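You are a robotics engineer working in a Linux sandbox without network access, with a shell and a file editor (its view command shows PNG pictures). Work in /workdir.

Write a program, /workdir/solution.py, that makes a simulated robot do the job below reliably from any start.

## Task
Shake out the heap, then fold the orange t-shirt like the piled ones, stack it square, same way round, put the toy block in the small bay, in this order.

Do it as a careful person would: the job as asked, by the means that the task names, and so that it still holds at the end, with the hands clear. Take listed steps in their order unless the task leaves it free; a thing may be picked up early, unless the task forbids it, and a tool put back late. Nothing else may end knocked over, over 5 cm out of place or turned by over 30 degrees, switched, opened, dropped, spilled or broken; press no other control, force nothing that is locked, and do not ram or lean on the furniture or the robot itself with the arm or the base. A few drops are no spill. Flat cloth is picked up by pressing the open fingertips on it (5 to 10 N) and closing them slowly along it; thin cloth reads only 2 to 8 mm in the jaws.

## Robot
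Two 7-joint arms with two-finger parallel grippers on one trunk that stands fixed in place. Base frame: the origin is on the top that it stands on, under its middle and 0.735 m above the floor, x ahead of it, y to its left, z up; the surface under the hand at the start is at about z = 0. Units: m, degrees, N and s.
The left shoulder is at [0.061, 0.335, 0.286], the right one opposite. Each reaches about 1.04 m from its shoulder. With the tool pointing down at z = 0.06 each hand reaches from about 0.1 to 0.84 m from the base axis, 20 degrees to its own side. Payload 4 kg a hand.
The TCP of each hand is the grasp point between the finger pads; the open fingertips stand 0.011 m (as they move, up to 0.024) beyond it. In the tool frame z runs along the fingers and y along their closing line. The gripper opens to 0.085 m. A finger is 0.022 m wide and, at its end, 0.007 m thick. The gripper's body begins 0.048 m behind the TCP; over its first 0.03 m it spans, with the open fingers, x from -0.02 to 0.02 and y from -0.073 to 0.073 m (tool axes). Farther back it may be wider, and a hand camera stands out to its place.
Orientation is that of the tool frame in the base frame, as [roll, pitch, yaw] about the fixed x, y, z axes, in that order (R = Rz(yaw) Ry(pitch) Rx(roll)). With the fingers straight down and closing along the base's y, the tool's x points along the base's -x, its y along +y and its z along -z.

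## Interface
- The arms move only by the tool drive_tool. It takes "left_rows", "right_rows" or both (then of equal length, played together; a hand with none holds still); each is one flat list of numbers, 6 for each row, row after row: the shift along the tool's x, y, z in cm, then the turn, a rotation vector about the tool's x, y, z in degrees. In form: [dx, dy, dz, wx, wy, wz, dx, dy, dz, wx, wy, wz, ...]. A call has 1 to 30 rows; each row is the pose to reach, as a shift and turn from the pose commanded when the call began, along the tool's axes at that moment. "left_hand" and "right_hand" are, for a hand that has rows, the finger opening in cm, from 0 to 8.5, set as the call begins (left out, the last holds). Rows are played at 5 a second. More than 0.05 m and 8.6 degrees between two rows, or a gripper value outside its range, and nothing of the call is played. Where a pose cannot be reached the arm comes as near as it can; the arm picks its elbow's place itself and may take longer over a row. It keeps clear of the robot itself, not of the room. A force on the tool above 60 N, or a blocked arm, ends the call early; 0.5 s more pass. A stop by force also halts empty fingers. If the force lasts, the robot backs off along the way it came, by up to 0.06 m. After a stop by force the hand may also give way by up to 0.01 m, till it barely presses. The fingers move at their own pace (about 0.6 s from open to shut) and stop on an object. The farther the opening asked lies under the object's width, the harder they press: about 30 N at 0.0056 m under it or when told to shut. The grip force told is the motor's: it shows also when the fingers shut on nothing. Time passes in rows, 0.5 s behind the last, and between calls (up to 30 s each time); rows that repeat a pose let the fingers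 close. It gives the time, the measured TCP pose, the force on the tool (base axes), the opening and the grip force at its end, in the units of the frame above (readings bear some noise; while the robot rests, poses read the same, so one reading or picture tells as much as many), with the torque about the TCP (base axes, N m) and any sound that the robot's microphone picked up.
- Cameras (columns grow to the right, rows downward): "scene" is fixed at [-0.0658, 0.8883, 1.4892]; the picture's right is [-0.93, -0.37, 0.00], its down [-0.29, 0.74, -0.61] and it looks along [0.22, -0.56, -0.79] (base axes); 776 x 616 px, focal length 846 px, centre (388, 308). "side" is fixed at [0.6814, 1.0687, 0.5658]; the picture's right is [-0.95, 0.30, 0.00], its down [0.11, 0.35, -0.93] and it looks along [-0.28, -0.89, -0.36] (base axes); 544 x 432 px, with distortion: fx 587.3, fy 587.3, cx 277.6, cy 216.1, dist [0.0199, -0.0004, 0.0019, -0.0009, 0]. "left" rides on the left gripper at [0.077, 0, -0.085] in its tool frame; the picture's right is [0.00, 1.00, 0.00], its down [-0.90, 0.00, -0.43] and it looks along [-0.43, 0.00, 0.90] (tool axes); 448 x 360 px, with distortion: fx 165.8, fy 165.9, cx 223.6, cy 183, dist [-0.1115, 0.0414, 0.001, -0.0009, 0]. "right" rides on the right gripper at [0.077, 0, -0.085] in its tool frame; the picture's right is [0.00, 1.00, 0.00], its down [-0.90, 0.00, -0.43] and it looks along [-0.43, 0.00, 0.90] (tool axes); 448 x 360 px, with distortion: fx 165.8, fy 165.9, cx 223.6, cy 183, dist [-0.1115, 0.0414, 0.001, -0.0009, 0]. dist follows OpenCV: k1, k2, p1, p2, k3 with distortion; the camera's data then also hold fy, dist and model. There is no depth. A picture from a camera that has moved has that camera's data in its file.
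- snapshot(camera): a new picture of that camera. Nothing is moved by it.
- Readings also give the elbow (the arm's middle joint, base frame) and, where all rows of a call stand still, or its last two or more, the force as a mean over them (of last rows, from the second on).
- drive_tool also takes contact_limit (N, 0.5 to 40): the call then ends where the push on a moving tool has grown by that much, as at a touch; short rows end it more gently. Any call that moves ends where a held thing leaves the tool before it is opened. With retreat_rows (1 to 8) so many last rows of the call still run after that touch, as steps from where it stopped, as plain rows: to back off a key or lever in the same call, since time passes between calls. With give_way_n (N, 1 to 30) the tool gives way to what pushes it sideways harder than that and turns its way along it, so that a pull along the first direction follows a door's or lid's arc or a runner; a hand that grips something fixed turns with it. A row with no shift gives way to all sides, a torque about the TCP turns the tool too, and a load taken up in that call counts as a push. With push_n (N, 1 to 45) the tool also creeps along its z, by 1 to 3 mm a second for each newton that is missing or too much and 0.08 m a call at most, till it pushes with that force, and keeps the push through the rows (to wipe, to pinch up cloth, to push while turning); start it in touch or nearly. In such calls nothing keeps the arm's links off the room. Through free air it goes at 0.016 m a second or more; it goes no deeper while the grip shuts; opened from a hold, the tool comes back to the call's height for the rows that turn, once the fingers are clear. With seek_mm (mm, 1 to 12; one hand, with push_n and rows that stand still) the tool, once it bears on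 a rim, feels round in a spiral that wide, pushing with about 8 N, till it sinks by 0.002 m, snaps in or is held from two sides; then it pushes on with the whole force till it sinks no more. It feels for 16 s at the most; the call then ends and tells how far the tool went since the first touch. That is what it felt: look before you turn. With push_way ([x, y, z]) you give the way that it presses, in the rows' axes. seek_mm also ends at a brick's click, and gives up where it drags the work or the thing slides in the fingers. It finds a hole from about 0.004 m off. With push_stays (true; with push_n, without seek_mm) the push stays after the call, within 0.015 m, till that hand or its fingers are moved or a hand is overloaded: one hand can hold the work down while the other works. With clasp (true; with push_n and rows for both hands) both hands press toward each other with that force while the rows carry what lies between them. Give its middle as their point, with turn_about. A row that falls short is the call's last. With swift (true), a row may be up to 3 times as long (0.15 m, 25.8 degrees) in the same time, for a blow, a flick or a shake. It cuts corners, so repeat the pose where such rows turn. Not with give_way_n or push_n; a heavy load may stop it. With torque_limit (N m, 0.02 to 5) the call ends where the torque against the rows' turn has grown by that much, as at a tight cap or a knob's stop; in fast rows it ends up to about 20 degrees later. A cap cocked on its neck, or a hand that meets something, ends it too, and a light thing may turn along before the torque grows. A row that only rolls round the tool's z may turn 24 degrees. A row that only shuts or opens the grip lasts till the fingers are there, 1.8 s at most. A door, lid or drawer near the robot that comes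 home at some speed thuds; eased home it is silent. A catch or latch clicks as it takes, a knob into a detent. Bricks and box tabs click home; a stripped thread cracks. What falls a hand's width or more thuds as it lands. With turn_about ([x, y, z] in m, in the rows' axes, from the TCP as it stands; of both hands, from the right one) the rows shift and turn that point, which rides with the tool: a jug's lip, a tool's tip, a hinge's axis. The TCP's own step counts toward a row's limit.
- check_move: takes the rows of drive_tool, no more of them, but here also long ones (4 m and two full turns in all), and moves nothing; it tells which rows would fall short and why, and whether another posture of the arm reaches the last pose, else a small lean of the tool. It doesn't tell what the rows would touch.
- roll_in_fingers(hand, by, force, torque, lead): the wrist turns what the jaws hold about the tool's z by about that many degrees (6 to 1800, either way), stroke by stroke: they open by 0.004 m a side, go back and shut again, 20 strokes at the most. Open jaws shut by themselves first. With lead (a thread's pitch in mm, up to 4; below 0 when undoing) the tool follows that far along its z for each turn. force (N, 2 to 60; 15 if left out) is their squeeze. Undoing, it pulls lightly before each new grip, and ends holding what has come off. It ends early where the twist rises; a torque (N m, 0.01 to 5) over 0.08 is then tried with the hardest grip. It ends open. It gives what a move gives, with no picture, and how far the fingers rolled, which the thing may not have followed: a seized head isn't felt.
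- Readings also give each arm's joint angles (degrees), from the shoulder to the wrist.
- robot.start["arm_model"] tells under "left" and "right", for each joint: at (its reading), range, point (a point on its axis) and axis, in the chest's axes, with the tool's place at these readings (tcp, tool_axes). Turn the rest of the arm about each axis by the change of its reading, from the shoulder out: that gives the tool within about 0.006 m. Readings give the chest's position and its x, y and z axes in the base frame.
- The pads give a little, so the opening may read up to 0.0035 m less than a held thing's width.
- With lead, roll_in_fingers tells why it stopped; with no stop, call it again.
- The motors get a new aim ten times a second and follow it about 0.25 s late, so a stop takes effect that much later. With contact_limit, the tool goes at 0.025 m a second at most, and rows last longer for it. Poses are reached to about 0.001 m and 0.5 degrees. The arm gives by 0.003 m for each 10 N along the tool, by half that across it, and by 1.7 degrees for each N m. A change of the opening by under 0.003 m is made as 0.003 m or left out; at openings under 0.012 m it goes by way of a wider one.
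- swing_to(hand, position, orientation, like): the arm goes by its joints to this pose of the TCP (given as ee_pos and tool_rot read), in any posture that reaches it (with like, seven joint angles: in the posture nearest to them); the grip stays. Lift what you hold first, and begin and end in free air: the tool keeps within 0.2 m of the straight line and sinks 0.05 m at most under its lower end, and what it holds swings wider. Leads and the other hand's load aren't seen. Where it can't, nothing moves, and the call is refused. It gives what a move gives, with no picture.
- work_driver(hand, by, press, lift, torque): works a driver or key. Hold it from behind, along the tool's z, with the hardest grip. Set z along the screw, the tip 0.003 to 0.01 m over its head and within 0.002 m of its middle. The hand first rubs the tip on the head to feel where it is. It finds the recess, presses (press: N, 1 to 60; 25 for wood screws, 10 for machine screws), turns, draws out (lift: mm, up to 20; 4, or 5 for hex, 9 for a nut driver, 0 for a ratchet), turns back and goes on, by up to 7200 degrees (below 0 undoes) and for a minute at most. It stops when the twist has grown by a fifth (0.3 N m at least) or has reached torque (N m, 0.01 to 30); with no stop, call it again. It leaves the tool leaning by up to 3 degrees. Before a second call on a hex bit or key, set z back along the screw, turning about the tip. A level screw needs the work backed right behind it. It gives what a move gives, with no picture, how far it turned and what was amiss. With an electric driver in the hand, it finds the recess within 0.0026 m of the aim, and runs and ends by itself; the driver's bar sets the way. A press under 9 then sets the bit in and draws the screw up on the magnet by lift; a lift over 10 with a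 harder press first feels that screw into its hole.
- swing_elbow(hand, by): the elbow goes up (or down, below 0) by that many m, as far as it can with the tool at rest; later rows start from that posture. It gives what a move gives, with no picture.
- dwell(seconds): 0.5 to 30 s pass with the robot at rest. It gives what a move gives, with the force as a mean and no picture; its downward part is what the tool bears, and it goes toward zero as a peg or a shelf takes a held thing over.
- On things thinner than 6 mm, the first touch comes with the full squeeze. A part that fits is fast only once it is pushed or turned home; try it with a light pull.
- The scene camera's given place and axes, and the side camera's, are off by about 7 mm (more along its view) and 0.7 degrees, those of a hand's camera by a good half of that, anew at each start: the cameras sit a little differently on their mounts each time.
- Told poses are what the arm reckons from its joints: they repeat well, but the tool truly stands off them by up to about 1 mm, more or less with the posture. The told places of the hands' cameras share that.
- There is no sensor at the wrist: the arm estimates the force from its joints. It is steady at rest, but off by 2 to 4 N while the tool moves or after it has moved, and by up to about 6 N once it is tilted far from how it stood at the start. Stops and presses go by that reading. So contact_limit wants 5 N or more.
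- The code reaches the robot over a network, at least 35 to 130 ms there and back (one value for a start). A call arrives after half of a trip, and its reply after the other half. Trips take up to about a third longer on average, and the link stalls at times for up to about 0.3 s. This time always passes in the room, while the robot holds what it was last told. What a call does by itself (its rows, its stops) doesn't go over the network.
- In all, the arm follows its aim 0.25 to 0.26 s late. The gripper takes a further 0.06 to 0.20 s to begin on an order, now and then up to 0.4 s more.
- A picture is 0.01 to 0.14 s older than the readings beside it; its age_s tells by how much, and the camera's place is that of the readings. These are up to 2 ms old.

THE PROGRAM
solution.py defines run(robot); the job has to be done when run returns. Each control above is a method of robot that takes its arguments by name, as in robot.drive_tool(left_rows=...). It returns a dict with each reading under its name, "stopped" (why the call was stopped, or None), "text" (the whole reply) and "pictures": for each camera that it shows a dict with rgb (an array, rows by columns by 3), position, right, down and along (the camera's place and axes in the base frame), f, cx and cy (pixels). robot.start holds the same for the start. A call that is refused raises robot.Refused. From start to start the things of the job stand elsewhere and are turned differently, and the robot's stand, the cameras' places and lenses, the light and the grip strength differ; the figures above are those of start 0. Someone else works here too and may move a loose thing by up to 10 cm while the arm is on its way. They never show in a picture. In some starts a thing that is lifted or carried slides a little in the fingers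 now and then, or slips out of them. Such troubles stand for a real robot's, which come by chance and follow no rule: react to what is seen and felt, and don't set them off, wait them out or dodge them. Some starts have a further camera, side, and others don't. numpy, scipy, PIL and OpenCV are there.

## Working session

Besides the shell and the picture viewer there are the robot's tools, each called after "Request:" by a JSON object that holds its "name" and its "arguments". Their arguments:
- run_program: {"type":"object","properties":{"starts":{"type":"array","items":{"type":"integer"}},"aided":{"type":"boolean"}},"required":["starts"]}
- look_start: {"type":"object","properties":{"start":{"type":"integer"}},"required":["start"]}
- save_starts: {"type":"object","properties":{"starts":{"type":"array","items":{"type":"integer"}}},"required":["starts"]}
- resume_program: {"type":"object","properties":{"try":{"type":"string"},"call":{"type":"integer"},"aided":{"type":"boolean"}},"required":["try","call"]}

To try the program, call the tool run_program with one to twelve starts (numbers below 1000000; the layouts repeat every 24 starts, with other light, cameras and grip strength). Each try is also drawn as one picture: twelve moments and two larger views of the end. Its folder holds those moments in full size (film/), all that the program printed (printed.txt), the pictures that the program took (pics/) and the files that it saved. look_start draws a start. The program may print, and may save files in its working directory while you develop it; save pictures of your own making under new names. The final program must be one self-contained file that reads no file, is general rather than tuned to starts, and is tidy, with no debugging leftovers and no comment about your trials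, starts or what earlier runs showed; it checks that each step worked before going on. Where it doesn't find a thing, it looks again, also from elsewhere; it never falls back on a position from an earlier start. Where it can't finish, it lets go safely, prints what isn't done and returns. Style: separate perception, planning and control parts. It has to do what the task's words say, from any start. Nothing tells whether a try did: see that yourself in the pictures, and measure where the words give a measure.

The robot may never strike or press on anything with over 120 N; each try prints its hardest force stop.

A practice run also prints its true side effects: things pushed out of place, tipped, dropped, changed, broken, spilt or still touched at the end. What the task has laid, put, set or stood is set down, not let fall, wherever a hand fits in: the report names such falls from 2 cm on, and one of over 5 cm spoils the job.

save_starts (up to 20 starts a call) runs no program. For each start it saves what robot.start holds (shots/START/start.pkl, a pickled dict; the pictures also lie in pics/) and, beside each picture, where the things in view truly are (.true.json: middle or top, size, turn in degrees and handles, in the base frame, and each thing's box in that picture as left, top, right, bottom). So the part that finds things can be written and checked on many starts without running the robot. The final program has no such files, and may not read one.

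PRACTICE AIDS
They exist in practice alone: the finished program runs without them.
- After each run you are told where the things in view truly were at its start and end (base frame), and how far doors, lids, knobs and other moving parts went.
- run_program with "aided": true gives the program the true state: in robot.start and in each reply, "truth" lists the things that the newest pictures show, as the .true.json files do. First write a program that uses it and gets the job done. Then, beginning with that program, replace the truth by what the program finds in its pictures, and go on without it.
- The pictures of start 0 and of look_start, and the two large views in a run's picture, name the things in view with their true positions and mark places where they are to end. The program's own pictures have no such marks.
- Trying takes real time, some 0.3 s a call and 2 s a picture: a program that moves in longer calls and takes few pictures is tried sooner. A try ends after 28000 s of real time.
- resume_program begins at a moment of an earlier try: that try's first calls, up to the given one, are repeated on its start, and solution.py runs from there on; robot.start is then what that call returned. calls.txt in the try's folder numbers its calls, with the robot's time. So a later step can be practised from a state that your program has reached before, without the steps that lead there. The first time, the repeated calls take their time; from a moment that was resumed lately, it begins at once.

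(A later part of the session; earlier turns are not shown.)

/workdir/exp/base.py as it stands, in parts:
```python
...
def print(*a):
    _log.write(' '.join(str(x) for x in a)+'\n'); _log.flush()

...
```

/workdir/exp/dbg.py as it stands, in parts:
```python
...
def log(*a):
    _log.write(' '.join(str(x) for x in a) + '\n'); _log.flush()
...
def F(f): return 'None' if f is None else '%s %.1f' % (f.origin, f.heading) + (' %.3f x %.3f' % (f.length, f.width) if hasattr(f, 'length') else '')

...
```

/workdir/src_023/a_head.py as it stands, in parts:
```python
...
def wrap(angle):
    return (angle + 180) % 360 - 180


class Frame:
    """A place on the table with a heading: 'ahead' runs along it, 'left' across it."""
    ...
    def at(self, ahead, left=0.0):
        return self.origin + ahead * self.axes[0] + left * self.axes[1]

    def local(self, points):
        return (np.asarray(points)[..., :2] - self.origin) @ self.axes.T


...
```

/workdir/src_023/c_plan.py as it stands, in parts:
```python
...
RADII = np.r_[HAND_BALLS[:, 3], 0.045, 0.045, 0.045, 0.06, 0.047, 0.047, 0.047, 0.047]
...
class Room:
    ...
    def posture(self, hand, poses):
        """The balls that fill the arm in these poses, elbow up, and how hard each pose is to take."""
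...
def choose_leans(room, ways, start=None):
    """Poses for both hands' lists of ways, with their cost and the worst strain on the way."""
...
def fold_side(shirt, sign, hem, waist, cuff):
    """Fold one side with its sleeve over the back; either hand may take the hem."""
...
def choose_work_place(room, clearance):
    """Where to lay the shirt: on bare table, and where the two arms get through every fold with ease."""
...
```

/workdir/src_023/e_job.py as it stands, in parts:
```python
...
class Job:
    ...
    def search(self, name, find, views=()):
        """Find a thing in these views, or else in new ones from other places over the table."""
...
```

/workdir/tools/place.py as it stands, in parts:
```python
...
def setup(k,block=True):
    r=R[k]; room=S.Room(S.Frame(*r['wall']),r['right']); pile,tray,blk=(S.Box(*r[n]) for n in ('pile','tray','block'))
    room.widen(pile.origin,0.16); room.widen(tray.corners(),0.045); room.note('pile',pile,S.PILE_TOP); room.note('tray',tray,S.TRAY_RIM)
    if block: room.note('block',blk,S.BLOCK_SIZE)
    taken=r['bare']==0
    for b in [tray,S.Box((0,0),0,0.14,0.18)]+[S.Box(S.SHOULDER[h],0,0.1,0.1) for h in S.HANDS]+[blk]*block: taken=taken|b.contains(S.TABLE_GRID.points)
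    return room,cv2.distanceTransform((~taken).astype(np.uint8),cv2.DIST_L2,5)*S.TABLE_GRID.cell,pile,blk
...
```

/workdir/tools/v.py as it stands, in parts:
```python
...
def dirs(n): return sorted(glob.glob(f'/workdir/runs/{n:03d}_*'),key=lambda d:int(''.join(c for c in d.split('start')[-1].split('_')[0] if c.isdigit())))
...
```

View /workdir/out/a.png

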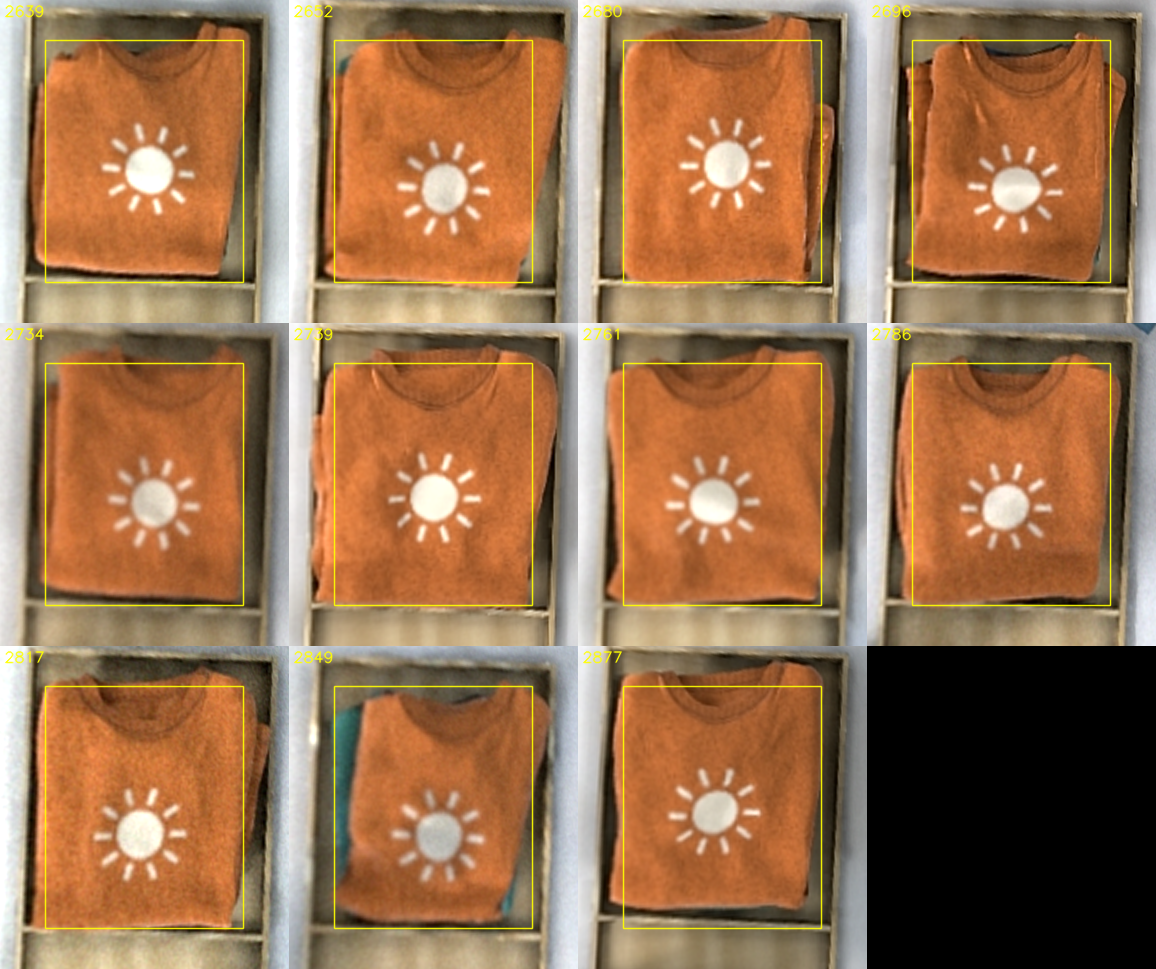

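```bash
cd /workdir && grep "^= survey" runs/023_start2639/log.txt | cut -c1-300;  grep "^= is_spread True" runs/023_start2639/log.txt | cut -c1-300; awk '/^side strain/{c++} c>=1' runs/023_start2639/log.txt | head -42 | cut -c1-420; echo; grep -B8 -A3 "short by" runs/023_start2849/log.txt | cut -c1-300; awk '/^stack strain/{c++} c>=2' runs/023_start2849/log.txt | head -48 | cut -c1-300
```

```text
= survey None cal [ 0.595 -1.381 -1.987] [ 2.387  1.038 -8.479] wall [0.827 0.092] 0.0 side -0.425 block [0.305 0.582] 6.3 0.040 x 0.034 pile [ 0.337 -0.124] -6.2 0.212 x 0.173 tray [ 0.312 -0.124] 172.0 0.356 x 0.245 laid [0.59  0.418] 36.0 cpu 9.6
= is_spread True [0.551 0.409] 38.4 w 0.316 len 0.389 twist 1 True True [-0.309  0.229 -0.318 -0.224] cpu 0.1
side strain 0 choices 6 clear 1
   #38 check_move 19 {} t None real 3 None
      check every row is in reach
     l 113:-12,-14 100:-12,-9 88:-12,-15 75:-15,-19 63:-13,-27 63:-13,-27 63:-13,-27 63:-13,-27 63:-13,-27* 63:-19,-26 63:-18,-13 63:-8,-5 63:-6,8 63:-10,11 63:-13,15 63:-13,15 63:-13,15 63:-13,15 63:-13,15
     r -35:15,23 -17:10,20 1:14,28 19:14,29 38:19,41 38:19,41 38:39,31 38:39,31 38:39,31* 38:22,37 38:19,41 38:8,38 38:-2,50 38:42,27 38:39,31 38:39,31 38:39,31 38:39,31 38:39,31
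     elbows_up False
   #39 drive_tool 8 {'left_hand': 3.5, 'right_hand': 3.5} t 84.0 real 3 None
      l [0.2679, 0.4037, 0.2161] [-0.9, 0.1, 0.1] w 0.0348 0.1 [-10   8  20 120  -8  70 -58]
      r [0.4648, 0.3627, 0.2159] [1.2, 0.2, 0.8] w 0.0357 0.0 [ 53  56 -18  42  17  55 -70]
      off [-0.7 -0.3 -0.2] [-0.3 -0.1  0.8]
   #40 drive_tool 7 {'left_hand': 3.5, 'right_hand': 3.5} t 86.7 real 4 None
      l [0.1874, 0.4076, 0.1079] [-1.3, 0.6, 0.9] w 0.0348 0.0 [-32  24  18 135 -16  52  -2]
      r [0.4381, 0.4817, 0.1061] [1.4, 0.4, 2.6] w 0.0357 0.0 [ 60  70 -19  39  27  32 -44]
      off [-0.1 -0.2  0.3] [ 0.9 -1.1 -0.6]
   #41 drive_tool 7 {'left_hand': 3.5, 'right_hand': 3.5} t 88.7 real 10 None
      l [0.1775, 0.4083, 0.0263] [-0.8, 1.2, 7.3] w 0.0351 0.0 [-41  40  12 137 -24  35  12]
      r [0.4277, 0.5011, 0.0249] [1.0, 0.7, 7.1] w 0.0357 0.7 [ 78  82  12  31  37  33 -67]
      off [-0.  -0.1  2. ] [1.3 0.3 3. ]
   #42 drive_tool 1 {'left_hand': 0, 'right_hand': 0} t 89.8 real 11 None
      l [0.1782, 0.4077, 0.0274] [0.5, -0.2, 11.1] w 0.0027 27.5 [-40  40  12 137 -24  36  12]
      r [0.4282, 0.501, 0.0258] [1.4, 0.5, 7.8] w 0.0024 27.6 [ 78  82  12  30  37  33 -67]
      off [ 0.7 -0.7  3.1] [1.8 0.2 3.9]
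   #43 drive_tool 10 {} t 93.3 real 38 None
      l [0.3074, 0.2385, 0.1105] [-1.1, -0.3, -0.6] w 0.0027 27.9 [ 44  21  24 128  -5  41 -80]
      r [0.4875, 0.4393, 0.0608] [1.0, -2.2, 3.4] w 0.0024 27.5 [ 38  82 -51  40  18  30  -7]
      off [ 0.2 -1.2 -0.1] [-0.9  0.4 -0.7]
   #44 drive_tool 10 {} t 95.2 real 21 None
      l [0.3158, 0.2297, 0.1026] [-1.1, 0.1, -0.4] w 0.0027 27.3 [ 44  24  23 126  -6  42 -80]
      r [0.4883, 0.4375, 0.0608] [1.0, -1.6, 2.2] w 0.0024 28.1 [ 43  76 -37  46  22  23 -19]
      ! ['left hand out of reach, approached as far as the arm can: row 3 (row 3: the arm would meet the other arm; short by 0.008 m and 1.0 degrees)', 'right hand out of reach, approached as far as the arm can: row 3 (row 3: the arm would meet the other arm; short by 0.002 m and 8.0 degrees)']
      off [0. 0. 0.] [0. 0. 0.] BALK 2 10
   #45 drive_tool 9 {} t 95.9 real 7 stopped in row 1 (left hand): the arm was blocked (arm near the other arm); the commanded pose is now the measured one
      l [0.3158, 0.2297, 0.1026] [-1.0, 0.1, -0.4] w 0.0027 27.7 [ 44  24  23 126  -6  42 -80]
      r [0.4884, 0.4374, 0.0607] [0.7, -1.6, 2.0] w 0.0024 28.0 [ 43  76 -37  46  22  23 -19]
      ! ['stops so far: 1', 'stopped in row 1 (left hand): the arm was blocked (arm near the other arm); the commanded pose is now the measured one']
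SETBACK fold_side stopped in row 1 (left hand): the arm was blocked (arm near the other arm); the commanded pose is now the measured one
     ? 0:pair[7, 11] -0.011
     l 63:-7,9
     r 38:7,45
     elbows_up True
   REFUSED swing_to {'hand': 'right', 'position': [0.4884, 0.4374, 0.0607], 'like': [54.79031716268198, 71.34394569549558, 0.0, 45.78926557159474, -43.32556842945729, 26.917330238865095, 16.61383345406398], 'orientation': [-145.6, -31.999999999999993, 28.300000000000008]} it found no way there; nothing moved
   #46 drive_tool 1 {} t 96.7 real 11 None

      r [0.4063, -0.154, 0.3549] [0.8, -0.5, -0.1] w 0.0196 0.0 [ 40  12  24  85 -12  87 -64]
      off [ 0.2 -0.4  0.5] [ 0.  -0.5 -0.4]
   #67 snap s3b_left
   #68 snap s3b_right
= is_narrow True [-0.287  0.117] [-0.278 -0.064] hem 0.090 -0.072 cpu 0.2
= is_halved False [ 0.334 -0.039] 36.8 0.380 x 0.155 all [0.406 0.175] widths [0.121 0.171 0.134 0.154 0.162 0.153] cpu 0.1
half strain 0 choices 3 clear 3
   #69 check_move 20 {} t None real 2 None
      check left hand would fall short: row 7, 8 (row 7: the arm would meet the robot's body; short by 0.008 m and 1.0 degrees; another posture of the arm reaches the last pose)
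   #70 check_move 20 {} t None real 1 None
      check every row is in reach
     ? 5:l.az 0.010 r.table 0.015 | 6:l.az 0.010 l.pole 0.008 r.near 0.016 | 7*:l.az 0.010 l.pole 0.008 r.near 0.016
stack strain 0 choices 3 clear 3
   #85 check_move 30 {} t None real 1 None
      check every row is in reach
     ? 7:l.az 0.013 | 8:l.az 0.013 | 9*:l.az 0.013
     l 128:-1,-9 130:-7,-12 131:-5,-8 133:-10,-12 134:-15,-16 136:-12,-13 136:-12,-13 136:1,16 136:1,16 136:1,16* 136:-8,-9 136:-10,-11 136:-12,-13 136:-7,-7 136:-7,-7 129:-3,-14 123:-6,-14 116:-9,-13 109:-8,-22 102:-1,-29 95:5,-39 89:9,-50 89:9,-50 89:12,-40 89:5,-40 89:9,-40 89:2,-30 89:4,-30 89:5
     r -82:-7,1 -74:-4,3 -66:-1,4 -58:2,6 -51:5,7 -43:8,9 -43:1,16 -43:-6,22 -43:-6,22 -43:-6,22* -43:-2,13 -43:-4,11 -43:-6,9 -43:-7,7 -43:-7,7 -50:-1,0 -56:-3,0 -63:-4,0 -70:-6,0 -77:-7,0 -84:-9,0 -90:-10,0 -90:0,0 -90:3,0 -90:6,0 -90:9,0 -90:13,0 -90:14,0 -90:15,0 -90:15,0 -90:15,0 -90:15,0
     elbows_up False
   #86 drive_tool 10 {'left_hand': 4.0, 'right_hand': 4.0} t 173.1 real 3 None
      l [0.3336, 0.0311, 0.1395] [0.8, 1.2, -0.4] w 0.04 0.1 [  32   28    0  109  -28   51 -147]
      r [0.3823, -0.1494, 0.1355] [1.1, 0.3, -1.1] w 0.0405 0.2 [ 26  18   0 123  -8  31 -69]
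      off [-0.1  0.5 -0.2] [-1.  -0.1 -0.1]
   #87 drive_tool 10 {'left_hand': 4.0, 'right_hand': 4.0} t 175.7 real 24 None
      l [0.3236, -0.0003, 0.029] [0.2, -0.7, -0.2] w 0.0405 0.6 [  80   50   36   99  -21   52 -173]
      r [0.3976, -0.087, 0.0297] [0.6, 0.7, 0.5] w 0.0405 0.5 [  0  44 -26 117 -16  21 -48]
      off [-0.  -0.1  0.2] [0.5 0.4 0.1]
   #88 drive_tool 1 {'left_hand': 0, 'right_hand': 0} t 176.9 real 25 None
      l [0.3252, -0.0009, 0.032] [1.8, 0.0, 4.0] w 0.0073 27.5 [  80   50   36   99  -21   52 -174]
      r [0.3985, -0.0866, 0.0333] [0.4, 1.4, 5.7] w 0.0077 27.6 [  0  44 -26 117 -16  21 -48]
      off [ 1.6 -0.7  3.2] [1.4 0.8 3.7]
   #89 drive_tool 10 {} t 179.5 real 51 None
      l [0.41, 0.0974, 0.1975] [0.5, -0.8, -1.2] w 0.0064 27.9 [  50   25   33  100  -25   65 -144]
      r [0.4807, 0.0066, 0.1983] [-0.9, 1.3, -0.8] w 0.0068 27.9 [ 30  38  -6  74  -7  70 -76]
      off [0.2 0.3 0.6] [ 0.2 -0.1  0.2]
   #90 drive_tool 9 {} t 181.8 real 35 None
      l [0.4251, -0.0726, 0.2853] [0.6, 0.9, -2.7] w 0.0059 27.7 [  55   31   26   74  -29   78 -149]
      r [0.4702, -0.1693, 0.2842] [0.0, 1.4, -1.3] w 0.0068 27.5 [ 22  21   2  85  -2  77 -76]
      off [ 0.  -1.   0.1] [ 0.1 -0.5  0.2]
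   #91 drive_tool 9 {} t 184.3 real 34 None
      l [0.4457, -0.3237, 0.2858] [0.6, -0.3, 0.8] w 0.0059 27.6 [  58   50   18   41  -36   70 -145]
      r [0.4594, -0.4363, 0.284] [1.1, 2.7, -0.9] w 0.0068 28.5 [ -4  21  14  86  -3  81 -59]
      off [-0.8 -1.2 -0.4] [ 0.5 -0.  -0.1]
   #92 drive_tool 9 {} t 186.7 real 34 None
      l [0.4443, -0.4891, 0.2269] [-2.2, -4.0, 0.4] w 0.0059 27.8 [  66   63   18   35  -40   41 -133]
      r [0.4331, -0.6139, 0.2263] [1.3, 4.5, 0.2] w 0.0064 27.6 [-25  25  20  90 -10  65 -44]
      off [-0.  -0.7 -0.4] [ 0.1  0.4 -0.1]
   #93 drive_tool 9 {} t 189.1 real 42 None
      l [0.2754, -0.4906, 0.0911] [0.4, -1.3, 1.6] w 0.0059 27.7 [  80   69   24   38  -35   47 -148]
      r [0.2551, -0.6109, 0.0884] [2.4, 2.6, 1.2] w 0.0064 28.5 [-66  24   1 131 -36  24   9]
      off [ 0.6 -0.1  0.7] [-0.6  0.6  0.3]
   #94 drive_tool 5 {'left_hand': 2.5, 'right_hand': 2.5} t 190.7 real 14 None
      l [0.2492, -0.4893, 0.1329] [0.7, -0.2, -1.4] w 0.0253 0.0 [  83   65   26   39  -33   50 -152]
      r [0.2309, -0.6115, 0.1314] [1.5, 0.0, -0.9] w 0.0255 0.1 [-68  16   5 130 -30  33   7]
      off [-0.5  0.8 -0.6] [ 0.4 -0.4  0.2]
= stack None pile true [ 0.341 -0.564] -0.9 0.210 x 0.172 cpu 0.5
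s5 strain 0 choices 4 clear 4
     l 81:4,-28 74:4,-25 66:3,-23 59:3,-20 52:3,-18 44:2,-15 37:2,-13 29:2,-10 22:1,-8 14:1,-5 7:0,-3 0:0,0 0:0,0 0:0,0 0:0,0
     r -90:15,0 -90:15,0 -90:15,0 -90:15,0 -90:15,0 -90:15,0 -90:15,0 -90:15,0 -90:15,0 -90:15,0 -90:15,0 -90:5,0 -90:0,0 -90:-5,0 -90:-10,0
     elbows_up True
```

```bash
cd /workdir && python -m tools.chain 023 2639 2680 2849 2761
```

```text
(no output)
```

View /workdir/out/a.png

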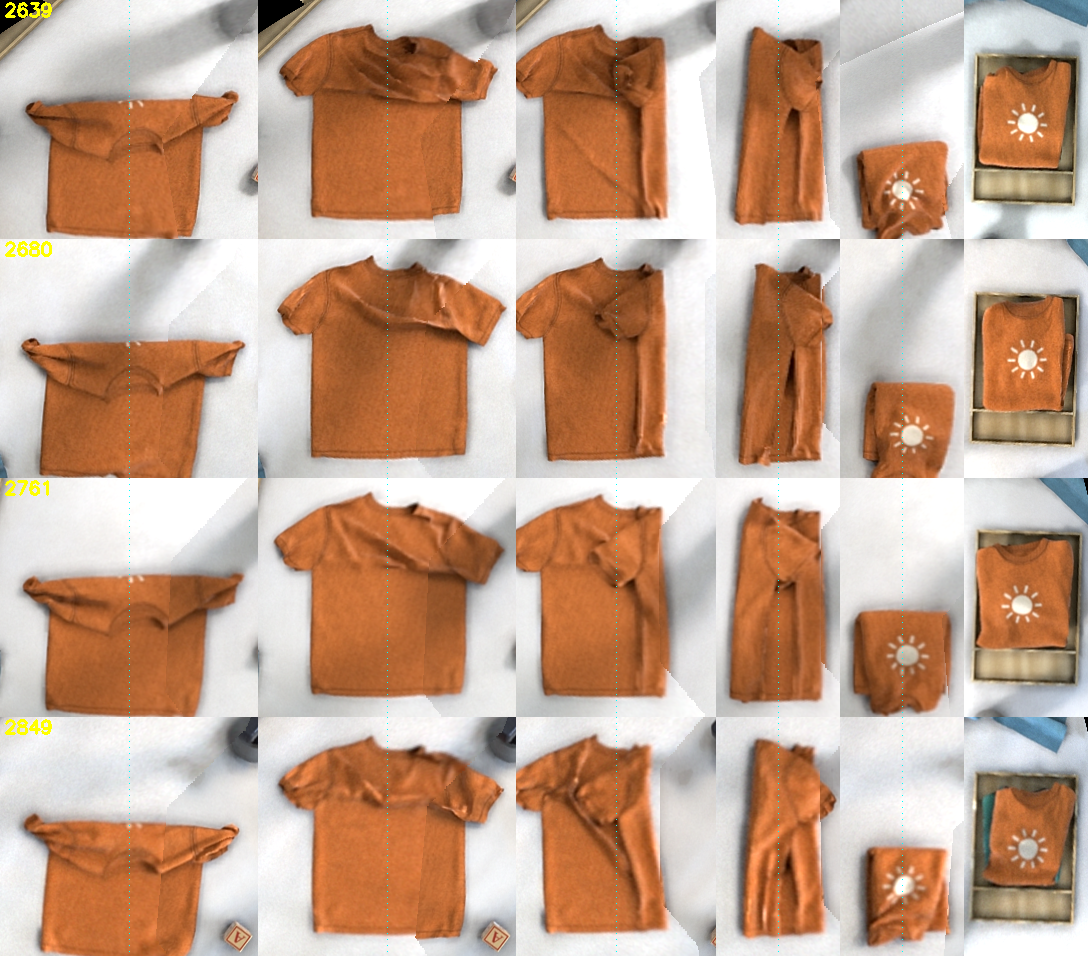

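```bash
cd /workdir && cat tools/s.py; cat > /tmp/t7.py <<'EOF'
import sys; sys.path.insert(0,'/workdir')
from tools.s import *
from tools.place import setup,S
import itertools
G=S.choose_work_place.__globals__
def explain(room, poses):
    g=G; real=g['penalty']; out=[]; names='far near j6 j7 az j2 straight flip shelf back side table pole fixed'.split()
    for k in range(len(poses['left'])):
        B={};row=[]
        for h in S.HANDS:
            got=[]; g['penalty']=lambda x:(got.append(float(np.max(x))),real(x))[1]
            B[h]=room.posture(h,poses[h][k][None])[0][0]; g['penalty']=real
            row+=['%s.%s %.3f'%(h[0],n,v) for n,v in zip(names,got) if v>0.01]
        d=np.linalg.norm(B['left'][:,None]-B['right'],axis=2)-S.RADII[:,None]-S.RADII
        if d.min()<0.025: row.append('pair %.3f'%d.min())
        if row: out.append('%d:'%k+' '.join(row))
    return ' | '.join(out)
def test(room,choices):
    for beats in choices:
        full=[];last={}
        for b in beats: last={**last,**b.ways}; full.append(last)
        c,w,p=S.choose_leans(room,{h:[b[h] for b in full] for h in S.HANDS}); print('   %5.0f %5.0f'%(c,w),explain(room,p)[:200])
if __name__=='__main__':
    room=setup(7)[0]; F=S.Frame((0.407,0.253),56.9)
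    for inset in (0,0.025,0.05):
        print(inset); test(room,S.fold_side(F,1,0.15,0.157,(-0.294,0.258-inset)))
    room=setup(23)[0]; F=S.Frame((0.551,0.409),38.4)
    print(23); test(room,S.fold_side(F,1,0.155,0.157,(-0.309,0.229)))
EOF
python /tmp/t7.py
```

```text
from tools.v import *
import json,time
def mod(parts=('a_head','b_see')):
    g={}; exec(compile(''.join(open(f'/workdir/src/{p}.py').read() for p in parts),'src','exec'),g)
    import types; return types.SimpleNamespace(**g)
def truth(i):
    T={}
    for f in glob.glob(f'/workdir/shots/{i}/pics/*.true.json'):
        for t in json.load(open(f))['things']: T[t['name']]=t
    return T
def start(i): return pk(f'/workdir/shots/{i}/start.pkl')
0
     661   148 1:r.fixed 0.042 | 2:r.fixed 0.058 | 3:r.fixed 0.060 | 4:r.fixed 0.060
     560   155 1:r.fixed 0.042 | 2:r.fixed 0.059 | 3:r.fixed 0.062 | 4:r.fixed 0.062
     854   179 1:r.fixed 0.040 | 2:l.near 0.022 r.pole 0.026 r.fixed 0.057 | 3:l.near 0.022 r.pole 0.025 r.fixed 0.058 | 4:l.near 0.022 r.pole 0.025 r.fixed 0.058
     650   173 1:l.fixed 0.042 | 2:l.near 0.025 l.fixed 0.059 | 3:l.near 0.026 l.fixed 0.060 | 4:l.near 0.026 l.fixed 0.060
     561   153 1:l.fixed 0.042 | 2:l.fixed 0.059 | 3:l.fixed 0.062 | 4:l.fixed 0.062
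     626   167 1:l.fixed 0.040 | 2:l.near 0.021 l.fixed 0.058 | 3:l.near 0.022 l.fixed 0.059 | 4:l.near 0.022 l.fixed 0.059 | 8:r.pole 0.013
0.025
     549    86 1:r.fixed 0.023 | 2:l.near 0.027 r.pole 0.014 r.fixed 0.033 | 3:l.near 0.028 r.pole 0.016 r.fixed 0.033 | 4:l.near 0.028 r.pole 0.016 r.fixed 0.033
     417    78 1:r.fixed 0.026 | 2:r.pole 0.015 r.fixed 0.041 | 3:r.pole 0.014 r.fixed 0.041 | 4:r.pole 0.014 r.fixed 0.041
     454    59 1:r.fixed 0.022 | 2:r.pole 0.012 r.fixed 0.032 | 3:r.pole 0.012 r.fixed 0.032 | 4:r.pole 0.012 r.fixed 0.032
     282    67 1:l.fixed 0.023 | 2:l.near 0.016 l.fixed 0.035 | 3:l.near 0.017 l.pole 0.011 l.fixed 0.035 | 4:l.near 0.017 l.pole 0.011 l.fixed 0.035
     267    65 1:l.fixed 0.029 | 2:l.pole 0.015 l.fixed 0.036 | 3:l.pole 0.016 l.fixed 0.037 | 4:l.pole 0.016 l.fixed 0.037 | 7:l.fixed 0.010
     265    61 1:l.fixed 0.023 | 2:l.fixed 0.034 | 3:l.near 0.011 l.fixed 0.035 | 4:l.near 0.011 l.fixed 0.035
0.05
     347    71 2:l.near 0.027 r.pole 0.025 | 3:l.near 0.028 r.pole 0.026 r.fixed 0.010 | 4:l.near 0.028 r.pole 0.026 r.fixed 0.010
     332    68 2:l.near 0.027 r.pole 0.012 pair 0.024 | 3:l.near 0.028 r.pole 0.013 pair 0.024 | 4:l.near 0.028 r.pole 0.013 pair 0.024
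     335    67 2:l.near 0.022 r.pole 0.033 r.fixed 0.010 | 3:r.pole 0.033 r.fixed 0.010 pair 0.023 | 4:r.pole 0.033 r.fixed 0.010 pair 0.023
     130    24 2:l.pole 0.012 l.fixed 0.019 | 3:l.pole 0.014 l.fixed 0.018 | 4:l.pole 0.014 l.fixed 0.018
     146    34 2:l.near 0.020 l.fixed 0.016 | 3:l.near 0.022 l.fixed 0.018 | 4:l.near 0.022 l.fixed 0.018
     186    45 2:l.fixed 0.013 pair 0.021 | 3:l.fixed 0.015 pair 0.021 | 4:l.fixed 0.015 pair 0.021
23
     298    60 2:r.far 0.033 | 3:r.far 0.033 | 4:r.far 0.033
     203    26 2:r.far 0.026 | 3:r.far 0.025 | 4:r.far 0.025
     213    30 2:r.fixed 0.026 | 3:r.fixed 0.025 | 4:r.fixed 0.025
     153    35 2:pair -0.009 | 3:pair -0.009 | 4:pair -0.009
     398    36 2:pair -0.009 | 3:pair -0.009 | 4:pair -0.009 | 5:pair 0.019
      51     1 0:pair 0.024 | 1:pair 0.024 | 2:pair 0.024 | 3:pair 0.024 | 4:pair 0.024
```

```bash
cd /workdir && cat > tools/drawn.py <<'EOF'
"""python -m tools.drawn RUN..: where the spread shirt lies against the place planned"""
from tools.s import *
import re
S=mod(); R=[]
for run in sys.argv[1:]:
  for d in dirs(int(run)):
    txt=open(d+'/log.txt').read(); a=lambda s:np.array(s.split(),float)
    m=re.search(r'laid \[(.*?)\] (\S+)',txt); L=S.Frame(a(m[1]),float(m[2])); m=re.findall(r'= is_spread True \[(.*?)\] (\S+) w (\S+) len (\S+)',txt)
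    if not m: continue
    m=m[-1]; F=S.Frame(a(m[0]),float(m[1])); c=re.search(r'= is_narrow False \[(.*?)\] \[(.*?)\]',txt)
    row=np.r_[1000*L.local(F.origin),S.wrap(F.heading-L.heading),1000*float(m[2]),1000*float(m[3]),1000*L.local(F.at(*a(c[1]))),1000*L.local(F.at(*a(c[2])))]; R.append(row)
    print(d[-4:],int(d.split('start')[-1])%24,round(L.heading),np.rint(row).astype(int))
print(np.rint(np.mean(R,0)),np.rint(np.std(R,0)))
EOF
python -m tools.drawn 022 023; grep -h "^= survey" runs/0{17,19,22,23}_start{1447,2023,2311,2599}/log.txt 2>/dev/null | cut -c1-290
```

```text
2311 7 48 [ -69   39    7  313  389 -393  237 -352 -227]
2351 23 36 [ -38   21    3  313  389 -353  245 -334 -218]
2362 10 42 [ -73   34    7  316  381 -388  234 -354 -221]
2384 8 0 [ -65   10    4  309  383 -337  189 -364 -231]
2422 22 0 [ -58   18    2  311  397 -349  202 -360 -223]
2438 14 24 [ -44   14   -4  318  394 -328  272 -377 -194]
2464 16 48 [ -45   27    4  317  395 -365  240 -340 -224]
2472 0 36 [ -35   16    2  319  400 -347  244 -334 -230]
2499 3 42 [ -36   18    2  315  401 -351  242 -343 -232]
2525 5 30 [ -47   21    4  317  392 -365  242 -339 -221]
2557 13 36 [ -39    2    0  316  395 -345  237 -351 -229]
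2587 19 36 [ -57    8    2  312  385 -360  234 -370 -229]
2599 7 54 [ -58   51    3  313  391 -365  297 -356 -186]
2639 23 36 [ -37   16    2  316  389 -350  234 -336 -224]
2652 12 42 [ -48   26    3  318  399 -374  240 -344 -224]
2680 16 6 [ -45   31    5  324  392 -370  245 -328 -226]
2696 8 36 [ -47   25    3  315  391 -371  246 -337 -223]
2734 22 36 [ -56   21    1  318  394 -376  251 -349 -217]
2739 3 42 [ -44   27    4  322  397 -364  252 -336 -225]
2761 1 24 [ -41   16    3  314  392 -354  238 -348 -232]
2786 2 36 [ -54   13    2  317  385 -369  237 -352 -231]
2817 9 42 [ -42    4    0  319  396 -343  237 -348 -225]
2849 17 36 [ -54   34    5  319  387 -382  242 -346 -222]
2877 21 18 [ -45   11    2  318  389 -356  241 -350 -233]
[ -49.   21.    3.  316.  392. -361.  241. -348. -223.] [10. 11.  2.  3.  5. 16. 19. 12. 11.]
= survey None cal [-3.598 -2.298 -0.761] [ 4.502  0.403 -7.789] wall [0.724 0.162] 45.3 side -0.111 block [0.021 0.134] 66.3 0.037 x 0.029 pile [ 0.561 -0.294] 50.3 0.206 x 0.171 tray [ 0.546 -0.316] -131.4 0.356 x 0.246 laid [0.483 0.27 ] 54.0 pile true [ 0.563 -0.292] 50.0 pile err [-0.0
= survey None cal [0.3   1.989 5.597] [3.3   4.586 8.502] wall [0.724 0.163] 45.3 side -0.110 block [0.025 0.148] 68.2 0.032 x 0.038 pile [ 0.561 -0.294] 50.8 0.211 x 0.173 tray [ 0.547 -0.315] -131.1 0.355 x 0.245 laid [0.501 0.231] 48.0 pile true [ 0.563 -0.292] 50.0 pile err [-0.003 -0.
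= survey None cal [2.703 3.696 4.092] [ 1.201  2.75  -3.674] wall [0.709 0.173] 45.0 side -0.118 block [0.02  0.143] 63.4 0.028 x 0.035 pile [ 0.561 -0.295] 51.0 0.209 x 0.172 tray [ 0.547 -0.316] -130.8 0.355 x 0.245 laid [0.501 0.231] 48.0 pile true [ 0.563 -0.292] 50.0 pile err [-0.003 
= survey None cal [ 2.707  0.436 -5.104] [0.297 0.956 0.786] wall [0.726 0.157] 45.5 side -0.111 block [0.018 0.148] 63.4 0.037 x 0.038 pile [ 0.562 -0.296] 50.5 0.210 x 0.173 tray [ 0.549 -0.317] -131.5 0.356 x 0.246 laid [0.483 0.27 ] 54.0 cpu 9.5
```

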